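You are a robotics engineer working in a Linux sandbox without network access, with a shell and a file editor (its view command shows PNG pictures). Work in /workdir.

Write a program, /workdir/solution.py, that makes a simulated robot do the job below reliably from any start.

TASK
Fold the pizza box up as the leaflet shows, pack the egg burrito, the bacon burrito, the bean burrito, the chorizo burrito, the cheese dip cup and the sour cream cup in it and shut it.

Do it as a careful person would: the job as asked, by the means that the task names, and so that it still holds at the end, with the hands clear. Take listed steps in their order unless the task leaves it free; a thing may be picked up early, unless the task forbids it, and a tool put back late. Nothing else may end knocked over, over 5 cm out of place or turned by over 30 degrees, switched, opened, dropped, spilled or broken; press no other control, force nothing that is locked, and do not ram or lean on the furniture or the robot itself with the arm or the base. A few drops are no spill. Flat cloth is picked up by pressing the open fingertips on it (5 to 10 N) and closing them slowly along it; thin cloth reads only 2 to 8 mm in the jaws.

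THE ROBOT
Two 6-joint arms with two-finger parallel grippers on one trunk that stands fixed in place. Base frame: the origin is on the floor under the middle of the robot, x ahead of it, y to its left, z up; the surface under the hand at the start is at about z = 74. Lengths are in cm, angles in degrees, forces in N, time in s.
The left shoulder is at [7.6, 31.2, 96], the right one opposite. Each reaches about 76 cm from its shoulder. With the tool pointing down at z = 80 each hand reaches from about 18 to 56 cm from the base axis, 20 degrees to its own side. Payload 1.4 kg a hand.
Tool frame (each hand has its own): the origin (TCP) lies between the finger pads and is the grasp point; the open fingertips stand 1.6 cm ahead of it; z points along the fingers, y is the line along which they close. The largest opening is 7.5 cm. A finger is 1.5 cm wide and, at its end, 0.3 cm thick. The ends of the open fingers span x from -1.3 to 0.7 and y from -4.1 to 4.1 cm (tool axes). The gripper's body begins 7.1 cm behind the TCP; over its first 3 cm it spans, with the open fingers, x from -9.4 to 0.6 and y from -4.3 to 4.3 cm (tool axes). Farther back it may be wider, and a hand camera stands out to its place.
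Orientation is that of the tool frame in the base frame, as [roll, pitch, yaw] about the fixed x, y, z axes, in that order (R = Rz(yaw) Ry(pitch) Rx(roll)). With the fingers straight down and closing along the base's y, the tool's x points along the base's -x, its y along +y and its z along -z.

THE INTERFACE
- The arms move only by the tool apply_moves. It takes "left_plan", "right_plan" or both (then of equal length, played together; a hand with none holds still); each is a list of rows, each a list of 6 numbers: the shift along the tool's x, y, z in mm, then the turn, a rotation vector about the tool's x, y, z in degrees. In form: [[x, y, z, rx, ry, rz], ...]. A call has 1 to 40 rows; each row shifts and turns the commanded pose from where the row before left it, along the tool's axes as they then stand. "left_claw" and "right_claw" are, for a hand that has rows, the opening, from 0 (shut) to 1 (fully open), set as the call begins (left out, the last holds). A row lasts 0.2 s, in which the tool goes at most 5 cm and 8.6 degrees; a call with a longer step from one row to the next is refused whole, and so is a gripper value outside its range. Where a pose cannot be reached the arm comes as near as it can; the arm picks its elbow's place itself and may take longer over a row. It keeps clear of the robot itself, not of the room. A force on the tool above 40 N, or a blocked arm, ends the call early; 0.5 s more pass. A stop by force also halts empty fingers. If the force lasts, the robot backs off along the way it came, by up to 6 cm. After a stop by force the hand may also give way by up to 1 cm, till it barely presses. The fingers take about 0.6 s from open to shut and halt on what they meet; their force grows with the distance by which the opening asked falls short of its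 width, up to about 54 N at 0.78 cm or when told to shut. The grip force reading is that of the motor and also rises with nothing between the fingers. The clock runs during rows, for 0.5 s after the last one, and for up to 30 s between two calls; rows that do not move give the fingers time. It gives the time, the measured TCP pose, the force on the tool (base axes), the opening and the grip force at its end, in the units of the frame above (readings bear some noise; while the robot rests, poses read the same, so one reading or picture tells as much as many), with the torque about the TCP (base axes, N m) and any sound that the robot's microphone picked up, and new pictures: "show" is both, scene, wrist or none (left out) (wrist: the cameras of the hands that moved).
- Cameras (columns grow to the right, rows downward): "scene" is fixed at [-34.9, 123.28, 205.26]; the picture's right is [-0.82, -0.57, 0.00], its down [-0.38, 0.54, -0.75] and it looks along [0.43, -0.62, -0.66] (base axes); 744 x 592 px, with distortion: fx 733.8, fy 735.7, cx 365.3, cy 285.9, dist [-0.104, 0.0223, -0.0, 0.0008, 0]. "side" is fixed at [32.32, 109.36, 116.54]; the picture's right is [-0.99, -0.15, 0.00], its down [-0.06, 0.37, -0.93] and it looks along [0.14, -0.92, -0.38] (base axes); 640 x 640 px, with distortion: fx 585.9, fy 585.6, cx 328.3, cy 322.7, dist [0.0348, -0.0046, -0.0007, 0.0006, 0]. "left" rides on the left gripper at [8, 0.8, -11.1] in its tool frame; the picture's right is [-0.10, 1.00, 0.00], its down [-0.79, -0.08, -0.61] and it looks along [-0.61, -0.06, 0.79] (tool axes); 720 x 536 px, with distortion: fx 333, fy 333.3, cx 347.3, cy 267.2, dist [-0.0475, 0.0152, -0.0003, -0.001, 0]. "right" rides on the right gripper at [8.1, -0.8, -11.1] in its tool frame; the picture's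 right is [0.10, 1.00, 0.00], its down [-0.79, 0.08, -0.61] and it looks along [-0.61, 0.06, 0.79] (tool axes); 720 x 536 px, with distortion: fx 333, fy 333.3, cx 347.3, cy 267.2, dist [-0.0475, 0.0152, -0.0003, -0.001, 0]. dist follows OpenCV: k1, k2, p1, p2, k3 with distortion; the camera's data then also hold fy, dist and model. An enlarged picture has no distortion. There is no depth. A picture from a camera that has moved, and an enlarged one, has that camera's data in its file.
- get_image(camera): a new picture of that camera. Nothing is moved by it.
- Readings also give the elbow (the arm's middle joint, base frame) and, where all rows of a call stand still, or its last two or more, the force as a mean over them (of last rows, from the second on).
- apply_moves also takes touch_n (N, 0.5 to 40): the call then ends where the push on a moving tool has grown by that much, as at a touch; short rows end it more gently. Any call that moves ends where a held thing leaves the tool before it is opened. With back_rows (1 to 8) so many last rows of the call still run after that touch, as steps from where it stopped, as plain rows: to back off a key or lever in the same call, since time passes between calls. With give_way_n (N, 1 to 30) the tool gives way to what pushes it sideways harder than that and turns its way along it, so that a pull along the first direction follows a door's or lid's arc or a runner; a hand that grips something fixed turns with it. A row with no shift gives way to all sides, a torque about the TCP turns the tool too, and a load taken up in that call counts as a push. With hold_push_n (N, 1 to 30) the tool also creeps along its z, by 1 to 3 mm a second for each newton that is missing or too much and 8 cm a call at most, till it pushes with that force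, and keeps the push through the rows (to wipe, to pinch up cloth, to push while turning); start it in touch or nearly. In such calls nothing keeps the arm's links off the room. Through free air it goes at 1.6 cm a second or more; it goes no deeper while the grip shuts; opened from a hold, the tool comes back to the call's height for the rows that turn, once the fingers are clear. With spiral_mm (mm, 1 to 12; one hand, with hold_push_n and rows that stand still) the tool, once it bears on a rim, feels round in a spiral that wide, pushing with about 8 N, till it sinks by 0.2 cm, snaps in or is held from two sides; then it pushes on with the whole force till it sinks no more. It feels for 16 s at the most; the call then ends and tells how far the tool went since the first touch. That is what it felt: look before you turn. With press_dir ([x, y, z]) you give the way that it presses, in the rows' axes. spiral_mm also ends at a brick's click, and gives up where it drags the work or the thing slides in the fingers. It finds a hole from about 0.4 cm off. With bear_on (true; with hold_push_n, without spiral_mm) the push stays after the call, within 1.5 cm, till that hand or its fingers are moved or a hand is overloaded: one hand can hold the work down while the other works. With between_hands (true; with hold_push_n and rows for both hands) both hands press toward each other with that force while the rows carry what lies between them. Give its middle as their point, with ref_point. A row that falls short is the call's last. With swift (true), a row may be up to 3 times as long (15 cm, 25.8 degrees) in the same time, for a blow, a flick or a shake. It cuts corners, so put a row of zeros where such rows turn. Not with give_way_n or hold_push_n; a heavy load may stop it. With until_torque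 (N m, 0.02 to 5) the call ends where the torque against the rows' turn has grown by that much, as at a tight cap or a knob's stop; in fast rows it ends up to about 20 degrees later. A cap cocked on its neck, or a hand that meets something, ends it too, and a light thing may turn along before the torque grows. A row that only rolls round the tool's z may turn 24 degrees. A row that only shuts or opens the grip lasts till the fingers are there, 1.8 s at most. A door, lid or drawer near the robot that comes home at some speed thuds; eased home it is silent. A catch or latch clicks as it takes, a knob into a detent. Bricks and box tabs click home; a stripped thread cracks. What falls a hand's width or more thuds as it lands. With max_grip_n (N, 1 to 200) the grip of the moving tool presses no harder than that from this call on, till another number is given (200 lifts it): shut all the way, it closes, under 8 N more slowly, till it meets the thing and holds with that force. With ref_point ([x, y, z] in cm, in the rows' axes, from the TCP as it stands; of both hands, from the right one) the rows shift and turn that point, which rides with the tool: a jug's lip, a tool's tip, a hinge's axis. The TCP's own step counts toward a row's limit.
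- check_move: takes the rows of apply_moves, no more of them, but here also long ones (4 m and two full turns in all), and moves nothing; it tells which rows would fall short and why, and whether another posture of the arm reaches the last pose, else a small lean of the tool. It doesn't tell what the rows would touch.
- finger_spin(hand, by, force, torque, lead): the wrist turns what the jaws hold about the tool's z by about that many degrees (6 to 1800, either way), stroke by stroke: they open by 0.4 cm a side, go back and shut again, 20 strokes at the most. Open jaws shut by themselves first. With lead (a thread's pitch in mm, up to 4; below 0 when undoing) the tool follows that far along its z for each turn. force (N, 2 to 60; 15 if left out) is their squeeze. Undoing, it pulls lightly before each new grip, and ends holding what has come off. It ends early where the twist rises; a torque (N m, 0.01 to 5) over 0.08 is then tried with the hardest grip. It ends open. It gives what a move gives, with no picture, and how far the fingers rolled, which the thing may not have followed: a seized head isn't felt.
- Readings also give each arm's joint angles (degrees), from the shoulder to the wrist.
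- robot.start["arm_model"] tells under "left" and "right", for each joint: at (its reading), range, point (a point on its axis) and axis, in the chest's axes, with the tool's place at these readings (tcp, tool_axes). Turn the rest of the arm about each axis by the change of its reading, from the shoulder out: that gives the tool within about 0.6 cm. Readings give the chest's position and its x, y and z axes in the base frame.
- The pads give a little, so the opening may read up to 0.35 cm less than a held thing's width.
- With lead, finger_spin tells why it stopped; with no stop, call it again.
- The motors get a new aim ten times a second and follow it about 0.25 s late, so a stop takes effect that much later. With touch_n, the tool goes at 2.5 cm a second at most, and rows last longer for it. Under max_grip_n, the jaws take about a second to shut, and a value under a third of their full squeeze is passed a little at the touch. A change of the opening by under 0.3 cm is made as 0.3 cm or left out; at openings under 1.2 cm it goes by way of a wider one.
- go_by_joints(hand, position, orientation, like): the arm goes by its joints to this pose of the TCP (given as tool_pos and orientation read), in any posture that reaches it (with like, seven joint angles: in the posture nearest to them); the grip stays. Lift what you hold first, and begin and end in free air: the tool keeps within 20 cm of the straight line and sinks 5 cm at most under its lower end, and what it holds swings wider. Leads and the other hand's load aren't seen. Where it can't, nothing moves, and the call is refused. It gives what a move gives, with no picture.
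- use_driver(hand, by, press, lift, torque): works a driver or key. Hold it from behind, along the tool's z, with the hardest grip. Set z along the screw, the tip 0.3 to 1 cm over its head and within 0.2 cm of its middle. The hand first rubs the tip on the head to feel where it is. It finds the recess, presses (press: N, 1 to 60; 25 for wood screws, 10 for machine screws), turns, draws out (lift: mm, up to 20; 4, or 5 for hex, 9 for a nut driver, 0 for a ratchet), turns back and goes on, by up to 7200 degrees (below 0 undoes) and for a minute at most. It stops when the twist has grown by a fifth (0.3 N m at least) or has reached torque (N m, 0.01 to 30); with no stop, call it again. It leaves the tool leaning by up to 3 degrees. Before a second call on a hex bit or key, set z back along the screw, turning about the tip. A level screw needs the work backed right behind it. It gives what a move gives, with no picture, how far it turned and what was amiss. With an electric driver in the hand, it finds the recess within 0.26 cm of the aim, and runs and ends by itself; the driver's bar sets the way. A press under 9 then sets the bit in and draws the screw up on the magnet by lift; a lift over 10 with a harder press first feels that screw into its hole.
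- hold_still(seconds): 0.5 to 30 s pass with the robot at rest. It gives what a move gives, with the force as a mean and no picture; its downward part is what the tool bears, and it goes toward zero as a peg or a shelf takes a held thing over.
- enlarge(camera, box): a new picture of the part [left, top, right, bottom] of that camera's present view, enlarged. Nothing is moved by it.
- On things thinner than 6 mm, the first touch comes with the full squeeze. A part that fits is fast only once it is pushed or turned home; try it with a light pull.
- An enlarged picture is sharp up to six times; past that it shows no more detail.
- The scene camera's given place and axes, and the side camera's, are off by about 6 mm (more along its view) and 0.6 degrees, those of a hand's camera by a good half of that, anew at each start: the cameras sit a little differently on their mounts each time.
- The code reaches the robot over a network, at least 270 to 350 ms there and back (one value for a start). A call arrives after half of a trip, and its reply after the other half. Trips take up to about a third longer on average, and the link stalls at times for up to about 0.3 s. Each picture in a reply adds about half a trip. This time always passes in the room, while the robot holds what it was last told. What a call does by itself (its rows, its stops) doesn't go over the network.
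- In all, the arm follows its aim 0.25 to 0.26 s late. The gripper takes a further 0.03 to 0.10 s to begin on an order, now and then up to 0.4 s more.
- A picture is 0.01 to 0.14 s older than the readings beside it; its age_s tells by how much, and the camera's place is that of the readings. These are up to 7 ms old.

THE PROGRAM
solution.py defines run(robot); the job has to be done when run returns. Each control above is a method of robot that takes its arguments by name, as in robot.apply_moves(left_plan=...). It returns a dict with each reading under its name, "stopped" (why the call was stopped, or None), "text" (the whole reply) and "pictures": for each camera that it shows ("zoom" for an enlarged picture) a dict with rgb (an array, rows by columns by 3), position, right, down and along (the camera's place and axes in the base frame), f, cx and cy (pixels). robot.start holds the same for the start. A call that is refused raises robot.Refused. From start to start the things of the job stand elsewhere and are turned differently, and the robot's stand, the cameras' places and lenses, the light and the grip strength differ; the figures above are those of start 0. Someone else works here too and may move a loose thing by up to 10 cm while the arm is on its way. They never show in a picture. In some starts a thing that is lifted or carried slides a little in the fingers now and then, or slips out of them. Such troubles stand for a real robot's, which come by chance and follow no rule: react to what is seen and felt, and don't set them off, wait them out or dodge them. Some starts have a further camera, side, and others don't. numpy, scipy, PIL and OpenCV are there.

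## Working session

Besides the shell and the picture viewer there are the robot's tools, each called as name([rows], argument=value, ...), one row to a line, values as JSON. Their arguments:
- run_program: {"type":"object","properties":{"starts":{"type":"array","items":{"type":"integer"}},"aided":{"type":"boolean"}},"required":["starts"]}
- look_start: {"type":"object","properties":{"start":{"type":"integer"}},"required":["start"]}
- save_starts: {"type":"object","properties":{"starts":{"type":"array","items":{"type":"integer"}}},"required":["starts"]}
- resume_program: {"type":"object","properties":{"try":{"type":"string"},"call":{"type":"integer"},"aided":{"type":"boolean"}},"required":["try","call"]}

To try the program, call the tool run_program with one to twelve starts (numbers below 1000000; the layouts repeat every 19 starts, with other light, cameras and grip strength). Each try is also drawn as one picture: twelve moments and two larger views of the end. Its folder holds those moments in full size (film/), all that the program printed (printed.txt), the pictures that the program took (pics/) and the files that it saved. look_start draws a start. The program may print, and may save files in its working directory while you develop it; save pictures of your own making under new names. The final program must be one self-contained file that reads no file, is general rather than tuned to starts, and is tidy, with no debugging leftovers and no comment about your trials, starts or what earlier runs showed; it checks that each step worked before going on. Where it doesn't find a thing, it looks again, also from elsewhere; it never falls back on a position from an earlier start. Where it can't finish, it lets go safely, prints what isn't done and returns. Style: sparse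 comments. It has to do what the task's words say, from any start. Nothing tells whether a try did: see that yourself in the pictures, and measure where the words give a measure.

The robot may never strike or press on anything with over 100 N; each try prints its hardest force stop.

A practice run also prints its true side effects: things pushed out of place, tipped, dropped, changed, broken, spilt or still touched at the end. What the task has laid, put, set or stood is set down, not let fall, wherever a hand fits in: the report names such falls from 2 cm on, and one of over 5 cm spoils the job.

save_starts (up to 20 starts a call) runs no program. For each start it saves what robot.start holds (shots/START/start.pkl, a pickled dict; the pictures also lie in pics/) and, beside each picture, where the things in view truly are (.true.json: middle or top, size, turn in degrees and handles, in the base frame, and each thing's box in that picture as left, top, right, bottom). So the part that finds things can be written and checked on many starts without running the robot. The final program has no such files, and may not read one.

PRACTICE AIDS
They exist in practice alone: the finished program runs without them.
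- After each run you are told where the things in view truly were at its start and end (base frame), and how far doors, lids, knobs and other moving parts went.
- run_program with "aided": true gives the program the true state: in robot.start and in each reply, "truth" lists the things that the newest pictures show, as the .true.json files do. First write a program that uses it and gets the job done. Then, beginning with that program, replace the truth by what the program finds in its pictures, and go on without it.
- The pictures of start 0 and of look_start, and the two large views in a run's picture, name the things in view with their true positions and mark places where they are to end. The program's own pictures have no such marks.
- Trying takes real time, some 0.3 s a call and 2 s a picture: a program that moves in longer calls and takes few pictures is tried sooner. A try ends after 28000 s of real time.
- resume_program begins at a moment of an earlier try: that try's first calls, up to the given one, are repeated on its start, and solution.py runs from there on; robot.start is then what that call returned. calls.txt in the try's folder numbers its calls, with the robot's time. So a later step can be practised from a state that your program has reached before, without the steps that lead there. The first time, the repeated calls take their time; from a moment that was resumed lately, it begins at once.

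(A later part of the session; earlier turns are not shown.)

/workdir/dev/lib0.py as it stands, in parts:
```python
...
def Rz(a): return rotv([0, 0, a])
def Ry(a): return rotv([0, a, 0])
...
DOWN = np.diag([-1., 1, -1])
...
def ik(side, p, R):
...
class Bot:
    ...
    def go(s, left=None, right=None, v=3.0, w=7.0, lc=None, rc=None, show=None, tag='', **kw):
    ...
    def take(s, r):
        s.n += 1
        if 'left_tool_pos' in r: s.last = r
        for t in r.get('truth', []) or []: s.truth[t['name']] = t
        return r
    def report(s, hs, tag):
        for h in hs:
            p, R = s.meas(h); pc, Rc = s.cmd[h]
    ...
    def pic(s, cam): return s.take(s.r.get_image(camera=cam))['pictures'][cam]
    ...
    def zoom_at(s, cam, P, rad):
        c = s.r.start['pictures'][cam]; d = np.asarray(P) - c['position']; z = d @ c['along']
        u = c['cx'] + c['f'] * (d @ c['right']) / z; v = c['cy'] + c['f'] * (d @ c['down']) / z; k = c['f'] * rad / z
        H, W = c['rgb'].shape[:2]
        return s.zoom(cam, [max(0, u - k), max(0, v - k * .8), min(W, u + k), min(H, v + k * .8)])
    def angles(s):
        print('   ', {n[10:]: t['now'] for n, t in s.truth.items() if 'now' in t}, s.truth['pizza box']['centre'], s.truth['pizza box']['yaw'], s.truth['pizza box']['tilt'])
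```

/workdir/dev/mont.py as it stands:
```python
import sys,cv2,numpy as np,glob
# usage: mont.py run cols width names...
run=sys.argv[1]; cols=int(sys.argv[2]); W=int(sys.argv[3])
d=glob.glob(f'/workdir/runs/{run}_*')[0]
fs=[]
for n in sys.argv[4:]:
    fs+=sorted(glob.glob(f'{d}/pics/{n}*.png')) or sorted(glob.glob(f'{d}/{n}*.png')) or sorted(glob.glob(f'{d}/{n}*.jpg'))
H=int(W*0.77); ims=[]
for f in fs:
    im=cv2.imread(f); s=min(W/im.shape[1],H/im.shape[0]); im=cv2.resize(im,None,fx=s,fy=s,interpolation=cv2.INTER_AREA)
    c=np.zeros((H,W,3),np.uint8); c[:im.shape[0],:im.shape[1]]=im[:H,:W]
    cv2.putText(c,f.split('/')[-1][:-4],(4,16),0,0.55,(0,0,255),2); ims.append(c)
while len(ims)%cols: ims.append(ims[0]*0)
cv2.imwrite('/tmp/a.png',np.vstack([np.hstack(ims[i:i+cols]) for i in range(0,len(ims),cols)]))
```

View /tmp/a.png

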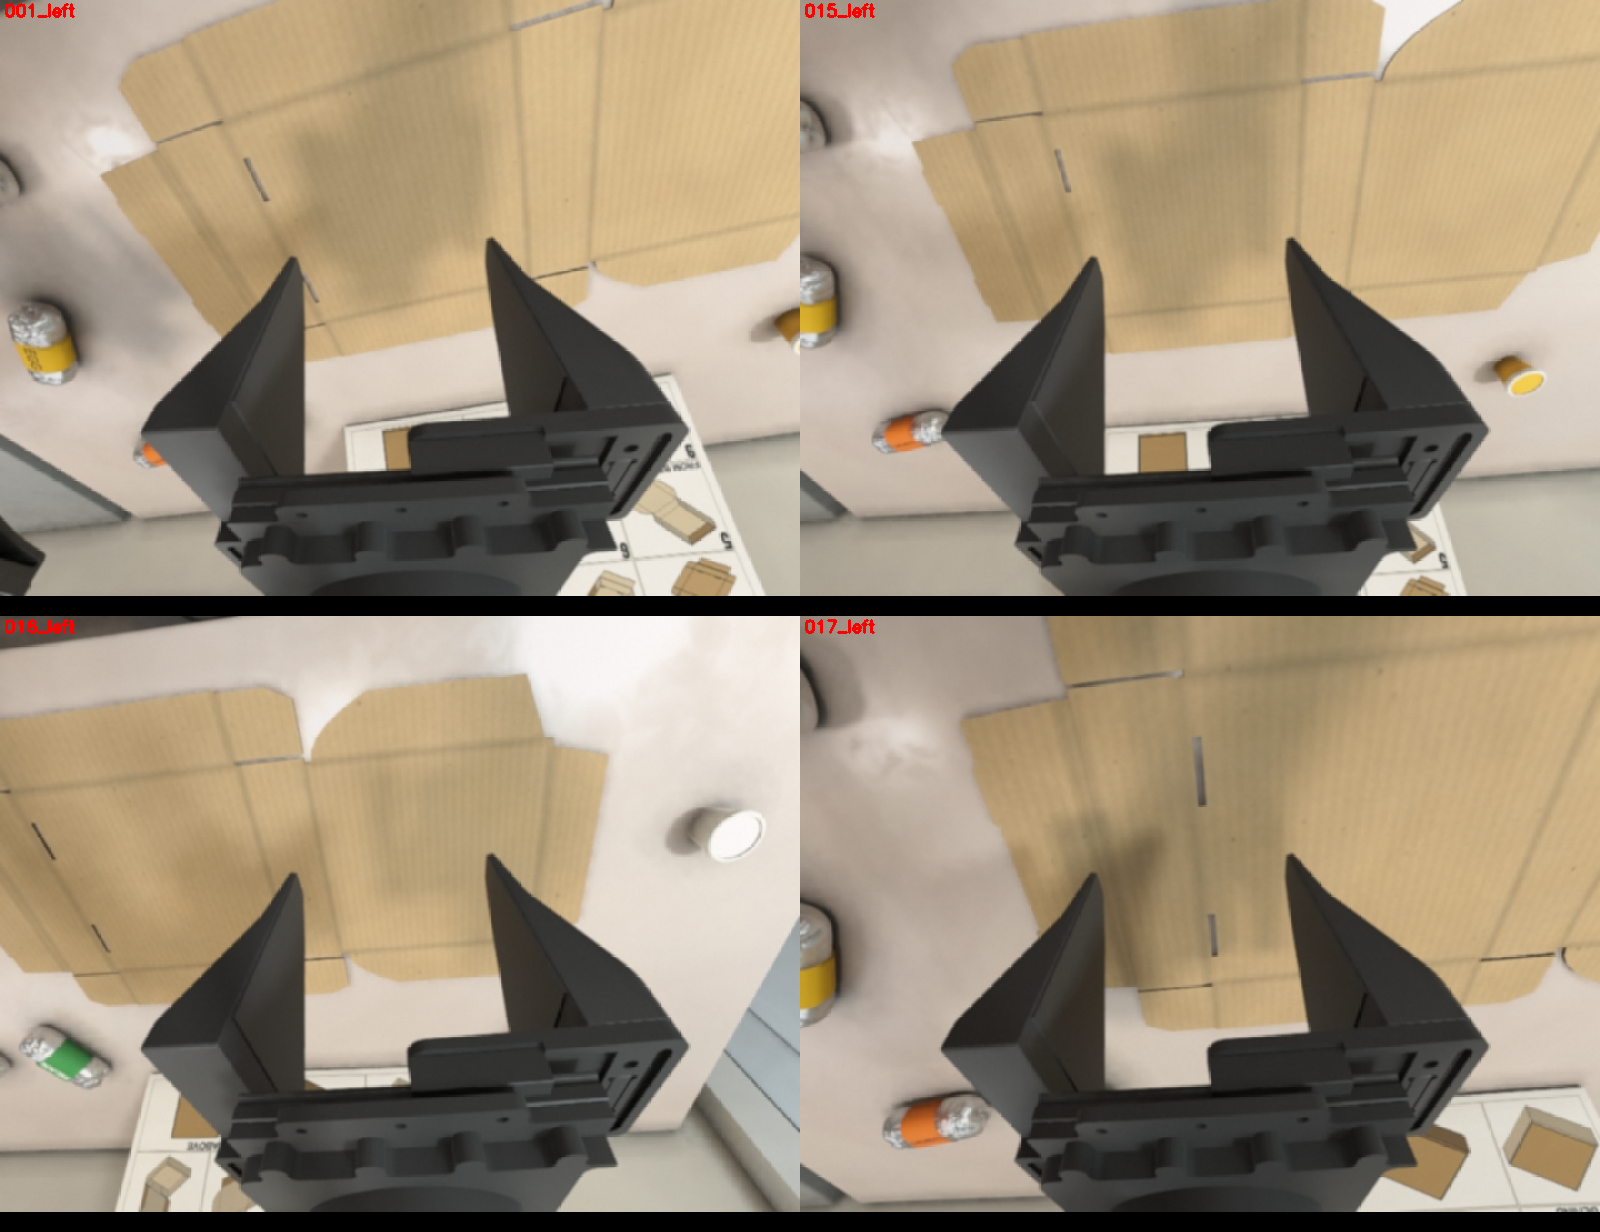

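```bash
cd /workdir; cat > /workdir/solution.py <<'EOF'
import sys; sys.path.insert(0,'/workdir/dev')
from lib0 import *
def run(robot):
    b=Bot(robot)
    Rr=Rz(40)@DOWN; Rl=Rz(-90)@DOWN
    print(ik('right',[41,3,76],Rr), ik('left',[28,16,76],Rl))
    b.go(left=[([27,18,88],Rl)], right=[([41,3,88],Rr)],lc=0,rc=0)
    b.go(left=[([27.5,18,78],Rl)], right=[([41,3,78],Rr)],v=1.5)
    for z in (77,76.5,76,75.5,75,74.5):
        b.go(left=[([27.5,18,z],Rl,3)], right=[([41,3,z+.3],Rr,3)])
    b.go(left=[([27.5,18,75.3],Rl,3)])
    b.zoom_at('side',[33,15,76],10)
    for x in (28.5,29.5,30,30.5,31):
        b.go(left=[([x,18,75.3],Rl,3)])
    b.zoom_at('side',[33,15,76],10); b.angles()
    for x,z in ((31,76),(31,76.6),(31.2,77.4),(32,78.2),(33.5,78.5),(35,78.5)):
        b.go(left=[([x,18,z],Rl,3)])
        b.zoom_at('side',[33,15,76],10); b.angles()
    b.go(left=[([29,18,78.5],Rl,5)])
    b.zoom_at('side',[33,15,76],10); b.pic('left'); b.angles()
EOF
```

```text
(no output)
```

run_program(starts=[0], aided=true)

```text
start 0: the program ran to its end; ended at 40 s after 31 calls; force stops 0; side effects: order box is still touched; picture: runs/004_start0/film.png
truly, at the start (base frame, cm): pizza box middle [45.6, 11.3, 74.1], turned 0.0 degrees; egg burrito middle [49.9, -29.0, 75.8], turned -33.0 degrees; pizza box inside top [45.6, 11.4, 74.3], turned 0.0 degrees; bacon burrito middle [32.6, -22.5, 75.8], turned 73.0 degrees; bean burrito middle [68.9, -12.2, 75.8], turned -152.0 degrees; chorizo burrito middle [71.0, -28.6, 75.8], turned 102.0 degrees; cheese dip cup middle [69.0, 49.9, 75.7], turned 141.0 degrees; sour cream cup middle [44.1, 62.6, 75.7], turned -166.0 degrees; pizza box left lid wing middle [33.6, 37.9, 74.1], turned to 0.0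 degrees (shut 90.0, open 0.0); pizza box lid flap middle [45.4, 50.1, 74.1], turned to 0.0 degrees (shut 90.0, open 0.0); pizza box lid middle [45.5, 37.6, 74.1], turned to 0.0 degrees (shut 90.0, open 0.0); pizza box left back ear middle [32.6, 24.5, 74.1], turned to 0.0 degrees (shut 90.0, open 0.0); pizza box back wall middle [45.5, 24.7, 74.1], turned to -0.0 degrees (shut 90.0, open 0.0); pizza box right lid wing middle [57.4, 38.0, 74.1], turned to 0.0 degrees (shut 90.0, open 0.0)
truly, at the end (base frame, cm): pizza box middle [46.0, 11.3, 74.2], turned 1.0 degrees; egg burrito middle [49.9, -29.0, 75.8], turned -33.0 degrees; pizza box inside top [46.0, 11.4, 74.3], turned 1.0 degrees; bacon burrito middle [32.6, -22.5, 75.8], turned 73.0 degrees; bean burrito middle [68.9, -12.2, 75.8], turned -152.0 degrees; chorizo burrito middle [71.0, -28.6, 75.8], turned 102.0 degrees; cheese dip cup middle [69.0, 49.9, 75.7], turned 141.0 degrees; sour cream cup middle [44.1, 62.6, 75.7], turned -166.0 degrees; pizza box front wall middle [46.1, -2.2, 74.2], turned to 0.0 degrees (shut 90.0, open 0.0); pizza box wall top middle [46.1, -5.3, 74.2], turned to -0.0 degrees (shut 90.0, open 0.0); pizza box left front ear middle [33.2, -2.1, 74.2], turned to 0.0 degrees (shut 90.0, open 0.0); pizza box left back ear middle [32.9, 24.4, 74.2], turned to 0.0 degrees (shut 90.0, open 0.0); pizza box left side middle [33.0, 11.1, 74.2], turned to -0.0 degrees (shut 90.0, open 0.0); pizza box inner wall middle [46.1, -8.3, 74.2], turned to -0.0 degrees (shut 90.0, open 0.0); pizza box right front ear middle [59.0, -1.9, 74.2], turned to 0.0 degrees (shut 90.0, open 0.0); pizza box back wall middle [45.8, 24.7, 74.2], turned to -0.0 degrees (shut 90.0, open 0.0)
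truly, parts that move: pizza box left lid wing turns from 90 (shut) to 0 (open) degrees: 0 at the start, 0 to 0 on the way, 0 at the end; pizza box lid flap turns from 90 (shut) to 0 (open) degrees: 0 at the start, 0 to 0 on the way, 0 at the end; pizza box lid turns from 90 (shut) to 0 (open) degrees: 0 at the start, 0 to 0 on the way, 0 at the end; pizza box left back ear turns from 90 (shut) to 0 (open) degrees: 0 at the start, 0 to 0 on the way, 0 at the end; pizza box back wall turns from 90 (shut) to 0 (open) degrees: -0 at the start, -0 to -0 on the way, -0 at the end; pizza box right lid wing turns from 90 (shut) to 0 (open) degrees: 0 at the start, 0 to 0 on the way, 0 at the end; pizza box front wall turns from 90 (shut) to 0 (open) degrees: -0 at the start, -0 to -0 on the way, 0 at the end; pizza box wall top turns from 90 (shut) to 0 (open) degrees: -0 at the start, -0 to -0 on the way, -0 at the end
: 0.0, 'lid flap': 0.0, 'lid': 0.0, 'left back ear': 0.0, 'back wall': -0.0, 'right lid wing': 0.0, 'front wall': -0.0, 'wall top': -0.0, 'left front ear': 0.0, 'left side': -0.0, 'inner wall': -0.0, 'right front ear': 0.0} [45.7, 11.3, 74.2] 0.0 0
#19  l t=28.5 p=[30.04 18.13 75.91] err=[-0.96  0.13 -0.69] rot=[0.2 2.1 0.2] F=[-0.4, 0.6, -1.2] w=0.0 
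    {'left lid wing': 0.0, 'lid flap': 0.0, 'lid': 0.0, 'left back ear': 0.0, 'back wall': -0.0, 'right lid wing': 0.0, 'front wall': 0.0, 'wall top': -0.0, 'left front ear': 0.0, 'left side': -0.0, 'inner wall': -0.0, 'right front ear': 0.0} [45.9, 11.3, 74.2] 0.0 0
#21  l t=30.5 p=[30.56 17.92 76.78] err=[-0.64 -0.08 -0.62] rot=[-0.2  1.3  0.1] F=[0.4, -1.0, -2.1] w=0.0 
    {'left lid wing': 0.0, 'lid flap': 0.0, 'lid': 0.0, 'left back ear': 0.0, 'back wall': -0.0, 'right lid wing': 0.0, 'front wall': 0.0, 'wall top': -0.0, 'left front ear': 0.0, 'left side': -0.0, 'inner wall': -0.0, 'right front ear': 0.0} [46.0, 11.3, 74.2] 1.0 0
#23  l t=32.6 p=[31.48 17.84 77.56] err=[-0.52 -0.16 -0.64] rot=[-0.3  1.1  0.2] F=[1.6, -1.3, -1.9] w=0.0 
    {'left lid wing': 0.0, 'lid flap': 0.0, 'lid': 0.0, 'left back ear': 0.0, 'back wall': -0.0, 'right lid wing': 0.0, 'front wall': 0.0, 'wall top': -0.0, 'left front ear': 0.0, 'left side': -0.0, 'inner wall': -0.0, 'right front ear': 0.0} [46.0, 11.3, 74.2] 1.0 0
#25  l t=34.6 p=[32.97 17.71 78.36] err=[-0.53 -0.29 -0.14] rot=[-0.8  0.3  0.1] F=[-1.1, 0.6, 0.6] w=0.0 
    {'left lid wing': 0.0, 'lid flap': 0.0, 'lid': 0.0, 'left back ear': 0.0, 'back wall': -0.0, 'right lid wing': 0.0, 'front wall': 0.0, 'wall top': -0.0, 'left front ear': 0.0, 'left side': -0.0, 'inner wall': -0.0, 'right front ear': 0.0} [46.0, 11.3, 74.2] 1.0 0
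#27  l t=36.2 p=[32.99 17.71 78.37] err=[-2.01 -0.29 -0.13] rot=[-0.8  0.3  0.1] F=[-1.7, 0.1, 0.1] w=0.0 
    {'left lid wing': 0.0, 'lid flap': 0.0, 'lid': 0.0, 'left back ear': 0.0, 'back wall': -0.0, 'right lid wing': 0.0, 'front wall': 0.0, 'wall top': -0.0, 'left front ear': 0.0, 'left side': -0.0, 'inner wall': -0.0, 'right front ear': 0.0} [46.0, 11.3, 74.2] 1.0 0
#29  l t=38.6 p=[27.04 18.1  78.11] err=[-1.96  0.1  -0.39] rot=[-0.1  1.4 -0. ] F=[2.7, -1.8, -1.3] w=0.0 
    {'left lid wing': 0.0, 'lid flap': 0.0, 'lid': 0.0, 'left back ear': 0.0, 'back wall': -0.0, 'right lid wing': 0.0, 'front wall': 0.0, 'wall top': -0.0, 'left front ear': 0.0, 'left side': -0.0, 'inner wall': -0.0, 'right front ear': 0.0} [46.0, 11.3, 74.2] 1.0 0
```

```bash
cd /workdir; grep '^#' runs/004_start0/printed.txt | head -22 | cut -c1-150; ls runs/004_start0/pics | grep png | tr '\n' ' '; python3 dev/mont.py 004 3 500 01?_zoom 02[0-2]_zoom
```

```text
#1  l t=4.2 p=[26.58 18.41 87.93] err=[-0.42  0.41 -0.07] rot=[0.2 0.8 0.4] F=[-2.0, 2.0, -0.8] w=0.0 
#1  r t=4.2 p=[40.91  1.19 88.5 ] err=[-0.09 -1.81  0.5 ] rot=[ 1.3 -1.4 -2. ] F=[-5.7, -5.9, -1.8] w=0.0 
#2  l t=6.5 p=[27.66 17.72 78.26] err=[ 0.16 -0.28  0.26] rot=[-0.5 -0.1  0.3] F=[0.3, -0.2, 0.9] w=0.0 
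#2  r t=6.5 p=[40.76  1.26 79.2 ] err=[-0.24 -1.74  1.2 ] rot=[ 0.7 -0.7 -1.9] F=[-2.3, -1.6, 1.3] w=0.0 
#3  l t=7.9 p=[27.57 17.81 77.28] err=[ 0.07 -0.19  0.28] rot=[-0.4 -0.   0.2] F=[-0.7, -0.2, 0.8] w=0.0 
#3  r t=7.9 p=[40.72  1.26 78.67] err=[-0.28 -1.74  1.37] rot=[ 0.8 -0.8 -1.9] F=[0.0, 0.2, 1.1] w=0.0 
#4  l t=9.4 p=[27.62 17.75 76.8 ] err=[ 0.12 -0.25  0.3 ] rot=[-0.5 -0.1  0.2] F=[-0.2, -0.7, 1.8] w=0.0 
#4  r t=9.4 p=[40.63  1.18 78.01] err=[-0.37 -1.82  1.21] rot=[ 0.7 -0.7 -1.9] F=[0.1, -0.5, 0.8] w=0.0 
#5  l t=10.9 p=[27.68 17.73 76.19] err=[ 0.18 -0.27  0.19] rot=[-0.5 -0.1  0.1] F=[-1.0, 0.6, 2.1] w=0.0 
#5  r t=10.9 p=[40.65  1.25 77.57] err=[-0.35 -1.75  1.27] rot=[ 0.8 -0.8 -1.8] F=[-2.2, -3.2, 1.7] w=0.0 
#6  l t=12.3 p=[27.59 17.78 75.79] err=[ 0.09 -0.22  0.29] rot=[-0.4 -0.   0.1] F=[-0.1, -0.5, 1.3] w=0.0 
#6  r t=12.3 p=[40.58  1.17 77.04] err=[-0.42 -1.83  1.24] rot=[ 0.6 -0.6 -1.8] F=[-1.5, -1.5, 1.0] w=0.0 
#7  l t=13.8 p=[27.58 17.77 75.58] err=[ 0.08 -0.23  0.58] rot=[-0.4 -0.   0.1] F=[-0.8, 0.0, 5.9] w=0.0 
#7  r t=13.8 p=[40.62  1.19 76.6 ] err=[-0.38 -1.81  1.3 ] rot=[ 0.7 -0.7 -1.8] F=[0.1, 0.1, 0.9] w=0.0 
#8  l t=15.2 p=[27.58 17.78 75.55] err=[ 0.08 -0.22  1.05] rot=[-0.4 -0.   0.1] F=[-1.8, 0.7, 12.1] w=0.0 
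#8  r t=15.2 p=[40.66  1.24 76.06] err=[-0.34 -1.76  1.26] rot=[ 0.8 -0.8 -1.8] F=[0.7, 1.1, 1.2] w=0.0 
#9  l t=16.7 p=[27.56 17.73 75.6 ] err=[ 0.06 -0.27  0.3 ] rot=[-0.4 -0.  -0. ] F=[1.0, -1.1, 3.7] w=0.0 
#11  l t=18.6 p=[27.79 17.83 75.59] err=[-0.71 -0.17  0.29] rot=[-0.3  0.8  0.2] F=[-5.6, 0.0, 8.1] w=0.0 
#12  l t=20.1 p=[28.09 17.92 75.59] err=[-1.41 -0.08  0.29] rot=[-0.3  2.7  0.3] F=[-4.8, -0.1, 3.6] w=0.0 
#13  l t=21.6 p=[28.2  17.95 75.57] err=[-1.8  -0.05  0.27] rot=[-0.2  3.6  0.3] F=[-6.0, -1.0, 3.9] w=0.0 
#14  l t=23.1 p=[28.35 17.98 75.59] err=[-2.15 -0.02  0.29] rot=[-0.1  4.3  0.3] F=[-5.9, -0.3, 4.9] w=0.0 
#15  l t=24.6 p=[28.64 18.06 75.6 ] err=[-2.36  0.06  0.3 ] rot=[0.1 4.7 0.4] F=[-5.2, -1.0, 5.1] w=0.0 
000_left.png 000_right.png 000_scene.png 000_side.png 012_zoom.png 020_zoom.png 022_zoom.png 024_zoom.png 027_zoom.png 029_zoom.png 031_zoom.png 034_zoom.png 036_zoom.png 037_left.png 
```

View /tmp/a.png

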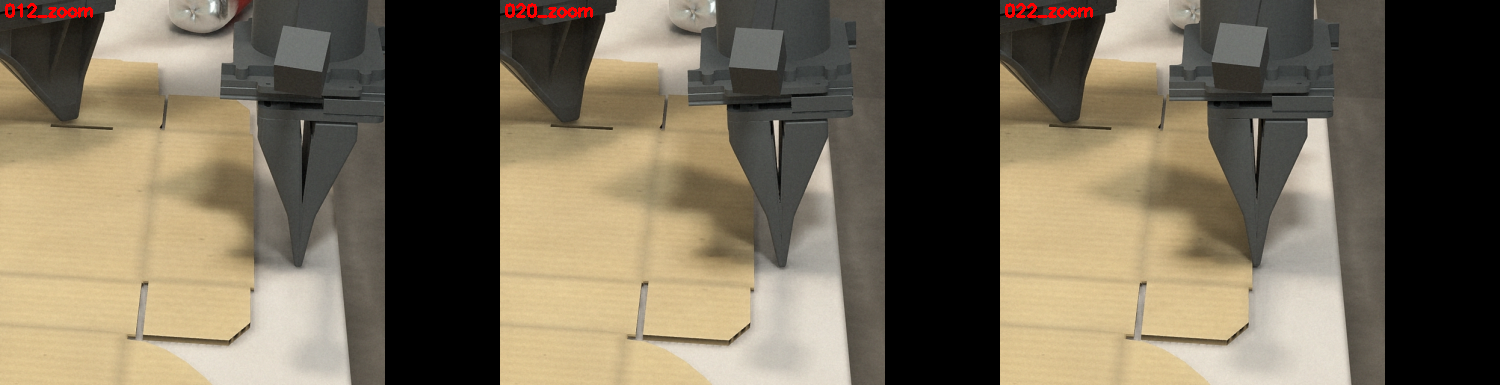

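```bash
cd /workdir; python3 - <<'EOF'
import re
s=open('dev/lib0.py').read()
s=s.replace("""        if 'left_tool_pos' in r: s.last = r
""","""        if 'left_tool_pos' in r: s.last = r
        extra = [l for l in r['text'].split('\\n') if not l.startswith(('left_', 'right_', 't:', 'chest', 'head', 'left joints', 'right joints'))]
        if extra and 'left_tool_pos' in r: print('   TXT', extra)
""")
s=s.replace("""print('   ', {n[10:]: t['now'] for n, t in s.truth.items() if 'now' in t}, s.truth""","""print('   ', ' '.join(f"{''.join(w[0] for w in n[10:].split())}={t['now']:.0f}" for n, t in s.truth.items() if 'now' in t and abs(t['now']) > .4), s.truth""")
open('dev/lib0.py','w').write(s)
EOF
cat > /workdir/solution.py <<'EOF'
import sys; sys.path.insert(0,'/workdir/dev')
from lib0 import *
def run(robot):
    b=Bot(robot)
    Rr=Rz(0)@DOWN; Rl=Rz(-90)@DOWN
    b.go(left=[([27,19,88],Rl)], right=[([44,-5,88],Rr)],lc=0,rc=0)
    b.go(left=[([28.5,19,78],Rl)], right=[([44,-5,78],Rr)],v=1.5)
    print(robot.check_move(right_plan=[[0,20,0,0,0,0]]*10)['text'])
    b.go(right=[([44,2,78],Rr)],v=1.5)
    b.go(left=[([29,19,75.0],Rl,4)], right=[([44,2,74.9],Rr,4)])
    b.go(left=[([29,19,75.6],Rl,3)])
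    for x in (30,31,31.5):
        b.go(left=[([x,19,75.6],Rl,3)])
    b.zoom_at('side',[33,15,76],10); b.angles()
    for x,z in ((31.7,76.2),(32,77),(32.5,78.2),(34,78.5),(36,78.5)):
        b.go(left=[([x,19,z],Rl,3)])
        b.zoom_at('side',[33,15,76],10); b.angles()
    b.go(left=[([29,19,78.5],Rl,5)])
    b.zoom_at('side',[33,15,76],10); b.pic('left'); b.angles()
EOF
```

```text
(no output)
```

run_program(starts=[0], aided=true)

```text
start 0: the program ran to its end; ended at 29 s after 23 calls; force stops 0; side effects: order box is still touched; picture: runs/005_start0/film.png
truly, at the start (base frame, cm): pizza box middle [45.6, 11.3, 74.1], turned 0.0 degrees; egg burrito middle [49.9, -29.0, 75.8], turned -33.0 degrees; pizza box inside top [45.6, 11.4, 74.3], turned 0.0 degrees; bacon burrito middle [32.6, -22.5, 75.8], turned 73.0 degrees; bean burrito middle [68.9, -12.2, 75.8], turned -152.0 degrees; chorizo burrito middle [71.0, -28.6, 75.8], turned 102.0 degrees; cheese dip cup middle [69.0, 49.9, 75.7], turned 141.0 degrees; sour cream cup middle [44.1, 62.6, 75.7], turned -166.0 degrees; pizza box left lid wing middle [33.6, 37.9, 74.1], turned to 0.0 degrees (shut 90.0, open 0.0); pizza box lid flap middle [45.4, 50.1, 74.1], turned to 0.0 degrees (shut 90.0, open 0.0); pizza box lid middle [45.5, 37.6, 74.1], turned to 0.0 degrees (shut 90.0, open 0.0); pizza box left back ear middle [32.6, 24.5, 74.1], turned to 0.0 degrees (shut 90.0, open 0.0); pizza box back wall middle [45.5, 24.7, 74.1], turned to -0.0 degrees (shut 90.0, open 0.0); pizza box right lid wing middle [57.4, 38.0, 74.1], turned to 0.0 degrees (shut 90.0, open 0.0)
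truly, at the end (base frame, cm): pizza box middle [46.0, 11.3, 74.2], turned -1.0 degrees; egg burrito middle [49.9, -29.0, 75.8], turned -33.0 degrees; pizza box inside top [46.0, 11.5, 74.3], turned -1.0 degrees; bacon burrito middle [32.6, -22.5, 75.8], turned 73.0 degrees; bean burrito middle [68.9, -12.2, 75.8], turned -152.0 degrees; chorizo burrito middle [71.0, -28.6, 75.8], turned 102.0 degrees; cheese dip cup middle [69.0, 49.9, 75.7], turned 141.0 degrees; sour cream cup middle [44.1, 62.6, 75.7], turned -166.0 degrees; pizza box front wall middle [45.7, -2.1, 74.2], turned to 0.1 degrees (shut 90.0, open 0.0); pizza box wall top middle [45.6, -5.2, 74.2], turned to -0.0 degrees (shut 90.0, open 0.0); pizza box left back ear middle [33.4, 24.9, 74.2], turned to 0.0 degrees (shut 90.0, open 0.0); pizza box left side middle [33.1, 11.6, 74.2], turned to 1.0 degrees (shut 90.0, open 0.0); pizza box inner wall middle [45.5, -8.2, 74.2], turned to -0.0 degrees (shut 90.0, open 0.0); pizza box left front ear middle [32.8, -1.6, 74.2], turned to 0.0 degrees (shut 90.0, open 0.0); pizza box right front ear middle [58.6, -2.3, 74.2], turned to 0.1 degrees (shut 90.0, open 0.0); pizza box right side middle [58.9, 11.0, 74.2], turned to 0.0 degrees (shut 90.0, open 0.0)
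truly, parts that move: pizza box left lid wing turns from 90 (shut) to 0 (open) degrees: 0 at the start, 0 to 0 on the way, 0 at the end; pizza box lid flap turns from 90 (shut) to 0 (open) degrees: 0 at the start, 0 to 0 on the way, 0 at the end; pizza box lid turns from 90 (shut) to 0 (open) degrees: 0 at the start, 0 to 0 on the way, 0 at the end; pizza box left back ear turns from 90 (shut) to 0 (open) degrees: 0 at the start, 0 to 0 on the way, 0 at the end; pizza box back wall turns from 90 (shut) to 0 (open) degrees: -0 at the start, -0.1 to -0 on the way, -0.1 at the end; pizza box right lid wing turns from 90 (shut) to 0 (open) degrees: 0 at the start, 0 to 0 on the way, 0 at the end; pizza box wall top turns from 90 (shut) to 0 (open) degrees: -0 at the start, -0 to -0 on the way, -0 at the end; pizza box inner wall turns from 90 (shut) to 0 (open) degrees: -0 at the start, -0 to -0 on the way, -0 at the end
#1  l t=3.8 p=[26.71 19.25 88.01] err=[-0.29  0.25  0.01] rot=[-0.   0.6  0.5] F=[-1.2, 1.3, -0.5] w=0.0 
#1  r t=3.8 p=[44.18 -5.18 88.31] err=[ 0.18 -0.18  0.31] rot=[ 0.9 -0.7  0.2] F=[-7.3, -5.1, -1.6] w=0.0 
#2  l t=6.0 p=[28.67 18.66 78.3 ] err=[ 0.17 -0.34  0.3 ] rot=[-0.5 -0.1  0.1] F=[-0.2, 0.1, 1.1] w=0.0 
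#2  r t=6.0 p=[44.49 -4.94 78.86] err=[0.49 0.06 0.86] rot=[ 0.8 -0.6  0.2] F=[-0.4, 1.0, 0.8] w=0.0 
right hand would fall short: row 4, 5, 6, 7, 8, 9, 10 (row 4: the arm can't take that pose from this posture; short by 0.8 cm and 0.0 degrees; no clear posture reaches the last pose from here; it does with the tool turned by [21.0, -21.0, 0.0] degrees about the base axes)
#3  r t=8.3 p=[44.34  2.14 78.39] err=[0.34 0.14 0.39] rot=[ 1.2 -0.8  0.2] F=[-6.1, -4.6, 0.9] w=0.0 
#4  l t=10.1 p=[29.04 18.71 75.57] err=[ 0.04 -0.29  0.57] rot=[-0.4 -0.   0.1] F=[-0.8, -0.4, 8.4] w=0.0 
#4  r t=10.1 p=[43.9   1.83 75.93] err=[-0.1  -0.17  1.03] rot=[0.2 0.5 0.2] F=[0.3, 0.4, 2.9] w=0.0 
#5  l t=11.6 p=[29.03 18.72 75.62] err=[ 0.03 -0.28  0.02] rot=[-0.4 -0.   0.1] F=[-1.1, -1.8, 1.6] w=0.0 
#6  l t=13.0 p=[29.61 18.9  75.62] err=[-0.39 -0.1   0.02] rot=[-0.3  0.4  0.1] F=[-2.8, 1.0, 0.6] w=0.0 
#7  l t=14.5 p=[29.99 19.11 75.61] err=[-1.01  0.11  0.01] rot=[0.3 1.6 0.2] F=[-3.9, -0.6, 2.1] w=0.0 
#8  l t=16.0 p=[30.25 19.3  75.63] err=[-1.25  0.3   0.03] rot=[0.5 2.2 0.3] F=[-4.6, 1.0, 0.9] w=0.0 
     [45.9, 11.3, 74.2] -1.0 0
#10  l t=17.9 p=[30.34 19.32 75.87] err=[-1.36  0.32 -0.33] rot=[0.7 2.5 0.3] F=[0.1, 1.1, -2.6] w=0.0 
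    ls=1 [46.0, 11.3, 74.2] -1.0 0
#12  l t=19.9 p=[31.08 19.04 76.48] err=[-0.92  0.04 -0.52] rot=[0.2 1.8 0.2] F=[-1.0, 0.0, -1.0] w=0.0 
    ls=1 [46.0, 11.3, 74.2] -1.0 0
#14  l t=21.9 p=[31.96 18.89 77.55] err=[-0.54 -0.11 -0.65] rot=[-0.1  1.3  0.1] F=[-0.4, -0.6, -2.0] w=0.0 
    ls=1 [46.0, 11.3, 74.2] -1.0 0
#16  l t=23.8 p=[33.78 18.71 78.52] err=[-0.22 -0.29  0.02] rot=[-0.8  0.1  0.1] F=[-5.0, 2.4, 1.1] w=0.0 
    ls=1 [46.0, 11.3, 74.2] -1.0 0
#18  l t=25.8 p=[35.86 18.71 78.53] err=[-0.14 -0.29  0.03] rot=[-0.8 -0.   0.1] F=[-4.3, 0.9, 0.5] w=0.0 
    ls=1 [46.0, 11.3, 74.2] -1.0 0
#20  l t=28.1 p=[28.66 19.08 78.18] err=[-0.34  0.08 -0.32] rot=[ 0.1  1.1 -0.2] F=[1.8, -1.7, -0.6] w=0.0 
    ls=1 [46.0, 11.3, 74.2] -1.0 0
```

```bash
cd /workdir; cat > /workdir/solution.py <<'EOF'
import sys; sys.path.insert(0,'/workdir/dev')
from lib0 import *
def run(robot):
    b=Bot(robot)
    Rr=Rz(20)@DOWN
    b.go(left=[([27,19,88],Rz(-90)@DOWN)], right=[([44,-5,88],Rr)],lc=1,rc=0)
    b.go(right=[([44,2,78],Rr),([44,2,73.5],Rr)],v=1.5)
    for th in (12,30,50):
        R=Ry(-th)@Rz(-90)@DOWN
        tip=np.array([0,-3.75,1.6]) if R[0,1]>0 else np.array([0,3.75,1.6])
        def P(x,z): return np.array([x,20,z+0.3*np.sin(np.radians(th))])-R@tip
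        e=b.truth['pizza box']['centre'][0]-15.7
        print(th,ik('left',P(e,74),R))
        b.go(left=[(P(e-1,77),R)])
        b.go(left=[(P(e-1,73.5),R,6)])
        b.go(left=[(P(e+1,73.9),R,5)])
        b.go(left=[(P(e+3,73.9),R,5)])
        b.zoom_at('side',[31,19,75],7); b.angles()
        for x,z in ((3,74.8),(3,75.8)):
            b.go(left=[(P(e+x,z),R,5)])
            b.zoom_at('side',[31,19,75],7); b.angles()
        b.go(left=[(P(e-2,77),R,5)])
        b.pic('left'); b.angles()
EOF
```

```text
(no output)
```

run_program(starts=[0], aided=true)

```text
start 0: the program ran to its end; ended at 52 s after 35 calls; force stops 2, the hardest at 40 N; side effects: none; picture: runs/006_start0/film.png
truly, at the start (base frame, cm): pizza box middle [45.6, 11.3, 74.1], turned 0.0 degrees; egg burrito middle [49.9, -29.0, 75.8], turned -33.0 degrees; pizza box inside top [45.6, 11.4, 74.3], turned 0.0 degrees; bacon burrito middle [32.6, -22.5, 75.8], turned 73.0 degrees; bean burrito middle [68.9, -12.2, 75.8], turned -152.0 degrees; chorizo burrito middle [71.0, -28.6, 75.8], turned 102.0 degrees; cheese dip cup middle [69.0, 49.9, 75.7], turned 141.0 degrees; sour cream cup middle [44.1, 62.6, 75.7], turned -166.0 degrees; pizza box left lid wing middle [33.6, 37.9, 74.1], turned to 0.0 degrees (shut 90.0, open 0.0); pizza box lid flap middle [45.4, 50.1, 74.1], turned to 0.0 degrees (shut 90.0, open 0.0); pizza box lid middle [45.5, 37.6, 74.1], turned to 0.0 degrees (shut 90.0, open 0.0); pizza box left back ear middle [32.6, 24.5, 74.1], turned to 0.0 degrees (shut 90.0, open 0.0); pizza box back wall middle [45.5, 24.7, 74.1], turned to -0.0 degrees (shut 90.0, open 0.0); pizza box right lid wing middle [57.4, 38.0, 74.1], turned to 0.0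 degrees (shut 90.0, open 0.0)
truly, at the end (base frame, cm): pizza box middle [49.3, 11.3, 74.2], turned 0.0 degrees; egg burrito middle [49.9, -29.0, 75.8], turned -33.0 degrees; pizza box inside top [49.3, 11.4, 74.3], turned 0.0 degrees; bacon burrito middle [32.6, -22.5, 75.8], turned 73.0 degrees; bean burrito middle [68.9, -12.2, 75.8], turned -152.0 degrees; chorizo burrito middle [71.0, -28.6, 75.8], turned 102.0 degrees; cheese dip cup middle [69.0, 49.9, 75.7], turned 141.0 degrees; sour cream cup middle [44.1, 62.6, 75.7], turned -166.0 degrees; pizza box front wall middle [49.2, -2.2, 74.2], turned to 0.0 degrees (shut 90.0, open 0.0); pizza box wall top middle [49.2, -5.2, 74.2], turned to -0.0 degrees (shut 90.0, open 0.0); pizza box left front ear middle [36.3, -1.9, 74.2], turned to 0.0 degrees (shut 90.0, open 0.0); pizza box left back ear middle [36.5, 24.6, 74.2], turned to 0.0 degrees (shut 90.0, open 0.0); pizza box inner wall middle [49.2, -8.3, 74.2], turned to -0.0 degrees (shut 90.0, open 0.0); pizza box left side middle [36.4, 11.3, 74.2], turned to -0.0 degrees (shut 90.0, open 0.0); pizza box right front ear middle [62.1, -2.1, 74.2], turned to 0.0 degrees (shut 90.0, open 0.0); pizza box left lid wing middle [37.6, 38.0, 74.2], turned to 0.0 degrees (shut 90.0, open 0.0)
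truly, parts that move: pizza box left lid wing turns from 90 (shut) to 0 (open) degrees: 0 at the start, 0 to 0 on the way, 0 at the end; pizza box lid flap turns from 90 (shut) to 0 (open) degrees: 0 at the start, 0 to 0 on the way, 0 at the end; pizza box lid turns from 90 (shut) to 0 (open) degrees: 0 at the start, 0 to 0 on the way, 0 at the end; pizza box left back ear turns from 90 (shut) to 0 (open) degrees: 0 at the start, 0 to 0 on the way, 0 at the end; pizza box back wall turns from 90 (shut) to 0 (open) degrees: -0 at the start, -0 to -0 on the way, -0 at the end; pizza box right lid wing turns from 90 (shut) to 0 (open) degrees: 0 at the start, 0 to 0 on the way, 0 at the end; pizza box wall top turns from 90 (shut) to 0 (open) degrees: -0 at the start, -0 to -0 on the way, -0 at the end; pizza box inner wall turns from 90 (shut) to 0 (open) degrees: -0 at the start, -0 to -0 on the way, -0 at the end
4 p=[35.67 19.75 78.2 ] err=[ 0.12 -0.25  0.89] rot=[-0.5 -0.8  0.4] F=[-2.0, 0.8, 0.6] w=7.5 
   TXT ['stops so far: 1, the hardest at 40 N']
#17  l t=29.2 p=[37.71 19.81 78.27] err=[ 0.16 -0.19  0.96] rot=[-0.5 -0.9  0.4] F=[-2.7, 1.4, 0.8] w=7.5 
     [47.8, 11.3, 74.2] 0.0 0
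   TXT ['stops so far: 1, the hardest at 40 N']
#19  l t=31.6 p=[37.31 20.1  78.41] err=[-0.24  0.1   0.2 ] rot=[0.4 0.4 0.4] F=[-0.2, -0.2, -2.1] w=7.5 
     [47.8, 11.3, 74.2] 0.0 0
   TXT ['stops so far: 1, the hardest at 40 N']
#21  l t=34.2 p=[37.41 20.08 79.36] err=[-0.14  0.08  0.15] rot=[0.4 0.4 0.3] F=[0.0, 0.2, -1.8] w=7.5 
     [47.8, 11.3, 74.2] 0.0 0
   TXT ['stops so far: 1, the hardest at 40 N']
#23  l t=36.6 p=[32.87 19.66 80.88] err=[ 0.32 -0.34  0.47] rot=[-0.6  0.  -0.1] F=[3.1, -0.4, -0.6] w=7.5 
     [47.8, 11.3, 74.2] 0.0 0
50 (array([ 44.71206662,  26.52930784, 162.9261807 , -49.717461  ,
       122.61193533, -57.52898256]), np.float64(12.073819296286047))
   TXT ['stops so far: 1, the hardest at 40 N']
#25  l t=38.7 p=[32.5  19.69 81.89] err=[ 0.22 -0.31  0.76] rot=[-1.  -0.   0.1] F=[1.3, 0.1, 0.9] w=7.5 
   TXT ['stops so far: 1, the hardest at 40 N']
#26  l t=40.8 p=[32.46 19.76 78.42] err=[ 0.18 -0.24  0.79] rot=[-0.9 -0.1  0.1] F=[-2.1, -0.8, 7.4] w=7.49 
   TXT ['stops so far: 2, the hardest at 40 N', 'stopped in row 5 (left hand): the force on the tool passed its limit at 40 N (the readings are from after the stop); the commanded pose is now the measured one']
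#27  l t=42.6 p=[32.94 19.89 78.41] err=[-1.34 -0.11  0.38] rot=[ 0.   0.4 -0.6] F=[-1.2, -1.2, 1.8] w=7.49 stopped in row 5 (left hand): the force on the tool passed its limit at 40 N (the readings are from after the stop); the commanded pose is now the measured one
   TXT ['stops so far: 2, the hardest at 40 N']
#28  l t=44.5 p=[34.93 20.   78.72] err=[-1.35  0.    0.69] rot=[-0.1 -0.3 -0.2] F=[-2.6, 0.1, 2.7] w=7.5 
     [49.3, 11.3, 74.2] 0.0 0
   TXT ['stops so far: 2, the hardest at 40 N']
#30  l t=46.8 p=[34.78 20.18 78.98] err=[-1.5   0.18  0.05] rot=[ 0.5  0.5 -0.3] F=[-0.5, 0.2, -2.9] w=7.5 
     [49.3, 11.3, 74.2] 0.0 0
   TXT ['stops so far: 2, the hardest at 40 N']
#32  l t=49.1 p=[34.84 20.13 80.02] err=[-1.44  0.13  0.09] rot=[ 0.5  0.5 -0.3] F=[-0.5, 0.1, -4.2] w=7.5 
     [49.3, 11.3, 74.2] 0.0 0
   TXT ['stops so far: 2, the hardest at 40 N']
#34  l t=51.6 p=[30.25 19.79 81.43] err=[-1.03 -0.21  0.3 ] rot=[-0.2  0.6 -0.8] F=[1.4, 0.0, -1.0] w=7.5 
     [49.3, 11.3, 74.2] 0.0 0
```

```bash
cd /workdir; grep -v 'stops so far: ., the hardest at 40 N..$' runs/006_start0/printed.txt | head -22 | cut -c1-170; python3 dev/mont.py 006 3 500 0??_zoom
```

```text
#1  l t=3.8 p=[26.78 19.28 88.02] err=[-0.22  0.28  0.02] rot=[-0.   0.4  0.8] F=[-1.3, 1.3, -0.5] w=7.5 
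#1  r t=3.8 p=[44.16 -5.18 88.33] err=[ 0.16 -0.18  0.33] rot=[ 0.8 -0.9  0.3] F=[-7.6, -5.5, -1.7] w=0.0 
   TXT ["right hand out of reach, approached as far as the arm can: row 9 (row 9: the arm can't take that pose from this posture; short by 1.5 cm and 0.0 degrees)"]
#2  r t=6.4 p=[43.88  0.79 78.99] err=[-0.12 -1.21  5.49] rot=[0.3 0.1 0.2] F=[-3.3, -2.8, 0.2] w=0.0 
12 (array([ 31.19936231,  21.88129037, 136.41287083,  11.4011959 ,
        96.18285659, -59.35867166]), np.float64(38.58712917316973))
#3  l t=8.0 p=[32.48 19.67 79.79] err=[ 0.24 -0.33  0.38] rot=[-0.6 -0.1  0. ] F=[0.3, 0.3, 2.6] w=7.5 
#4  l t=10.3 p=[32.4  19.71 76.41] err=[ 0.16 -0.29  0.5 ] rot=[-0.5 -0.1  0. ] F=[-1.1, 0.1, 6.5] w=7.5 
#5  l t=12.2 p=[33.22 19.94 76.31] err=[-1.02 -0.06  0.  ] rot=[-0.2  1.7  0.2] F=[-4.2, 0.3, 1.9] w=7.5 
#6  l t=14.1 p=[35.19 19.97 76.33] err=[-1.05 -0.03  0.02] rot=[ 0.   1.8 -0. ] F=[-2.1, 0.8, 1.7] w=7.5 
     [47.4, 11.3, 74.2] 0.0 0
#8  l t=16.4 p=[35.5  19.98 76.54] err=[-0.74 -0.02 -0.67] rot=[ 0.   1.6 -0. ] F=[-0.4, -0.2, -2.2] w=7.5 
     [47.8, 11.3, 74.2] 0.0 0
#10  l t=18.8 p=[35.72 19.92 77.58] err=[-0.52 -0.08 -0.63] rot=[-0.1  1.1 -0. ] F=[-0.4, -0.5, -2.0] w=7.5 
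     [47.8, 11.3, 74.2] 0.0 0
#12  l t=21.2 p=[31.46 19.85 79.23] err=[ 0.22 -0.15 -0.18] rot=[-0.1  0.3 -0.2] F=[1.7, -0.5, -0.8] w=7.5 
     [47.8, 11.3, 74.2] 0.0 0
30 (array([ 35.44032644,  18.44320316, 148.6216136 , -12.2561127 ,
       106.85360781, -58.35156307]), np.float64(26.37838640050009))
#14  l t=23.3 p=[33.44 20.07 80.3 ] err=[-0.11  0.07 -0.11] rot=[0.3 0.8 0.1] F=[2.1, -1.1, -1.8] w=7.5 
   TXT ['stops so far: 1, the hardest at 40 N', 'stopped in row 6 (left hand): the force on the tool passed its limit at 40 N (the readings are from after the stop); the 
#15  l t=25.5 p=[33.74 19.84 77.56] err=[ 0.19 -0.16  0.65] rot=[-0.4 -0.1  0.2] F=[0.1, -0.2, 1.1] w=7.5 stopped in row 6 (left hand): the force on the tool passed its l
```

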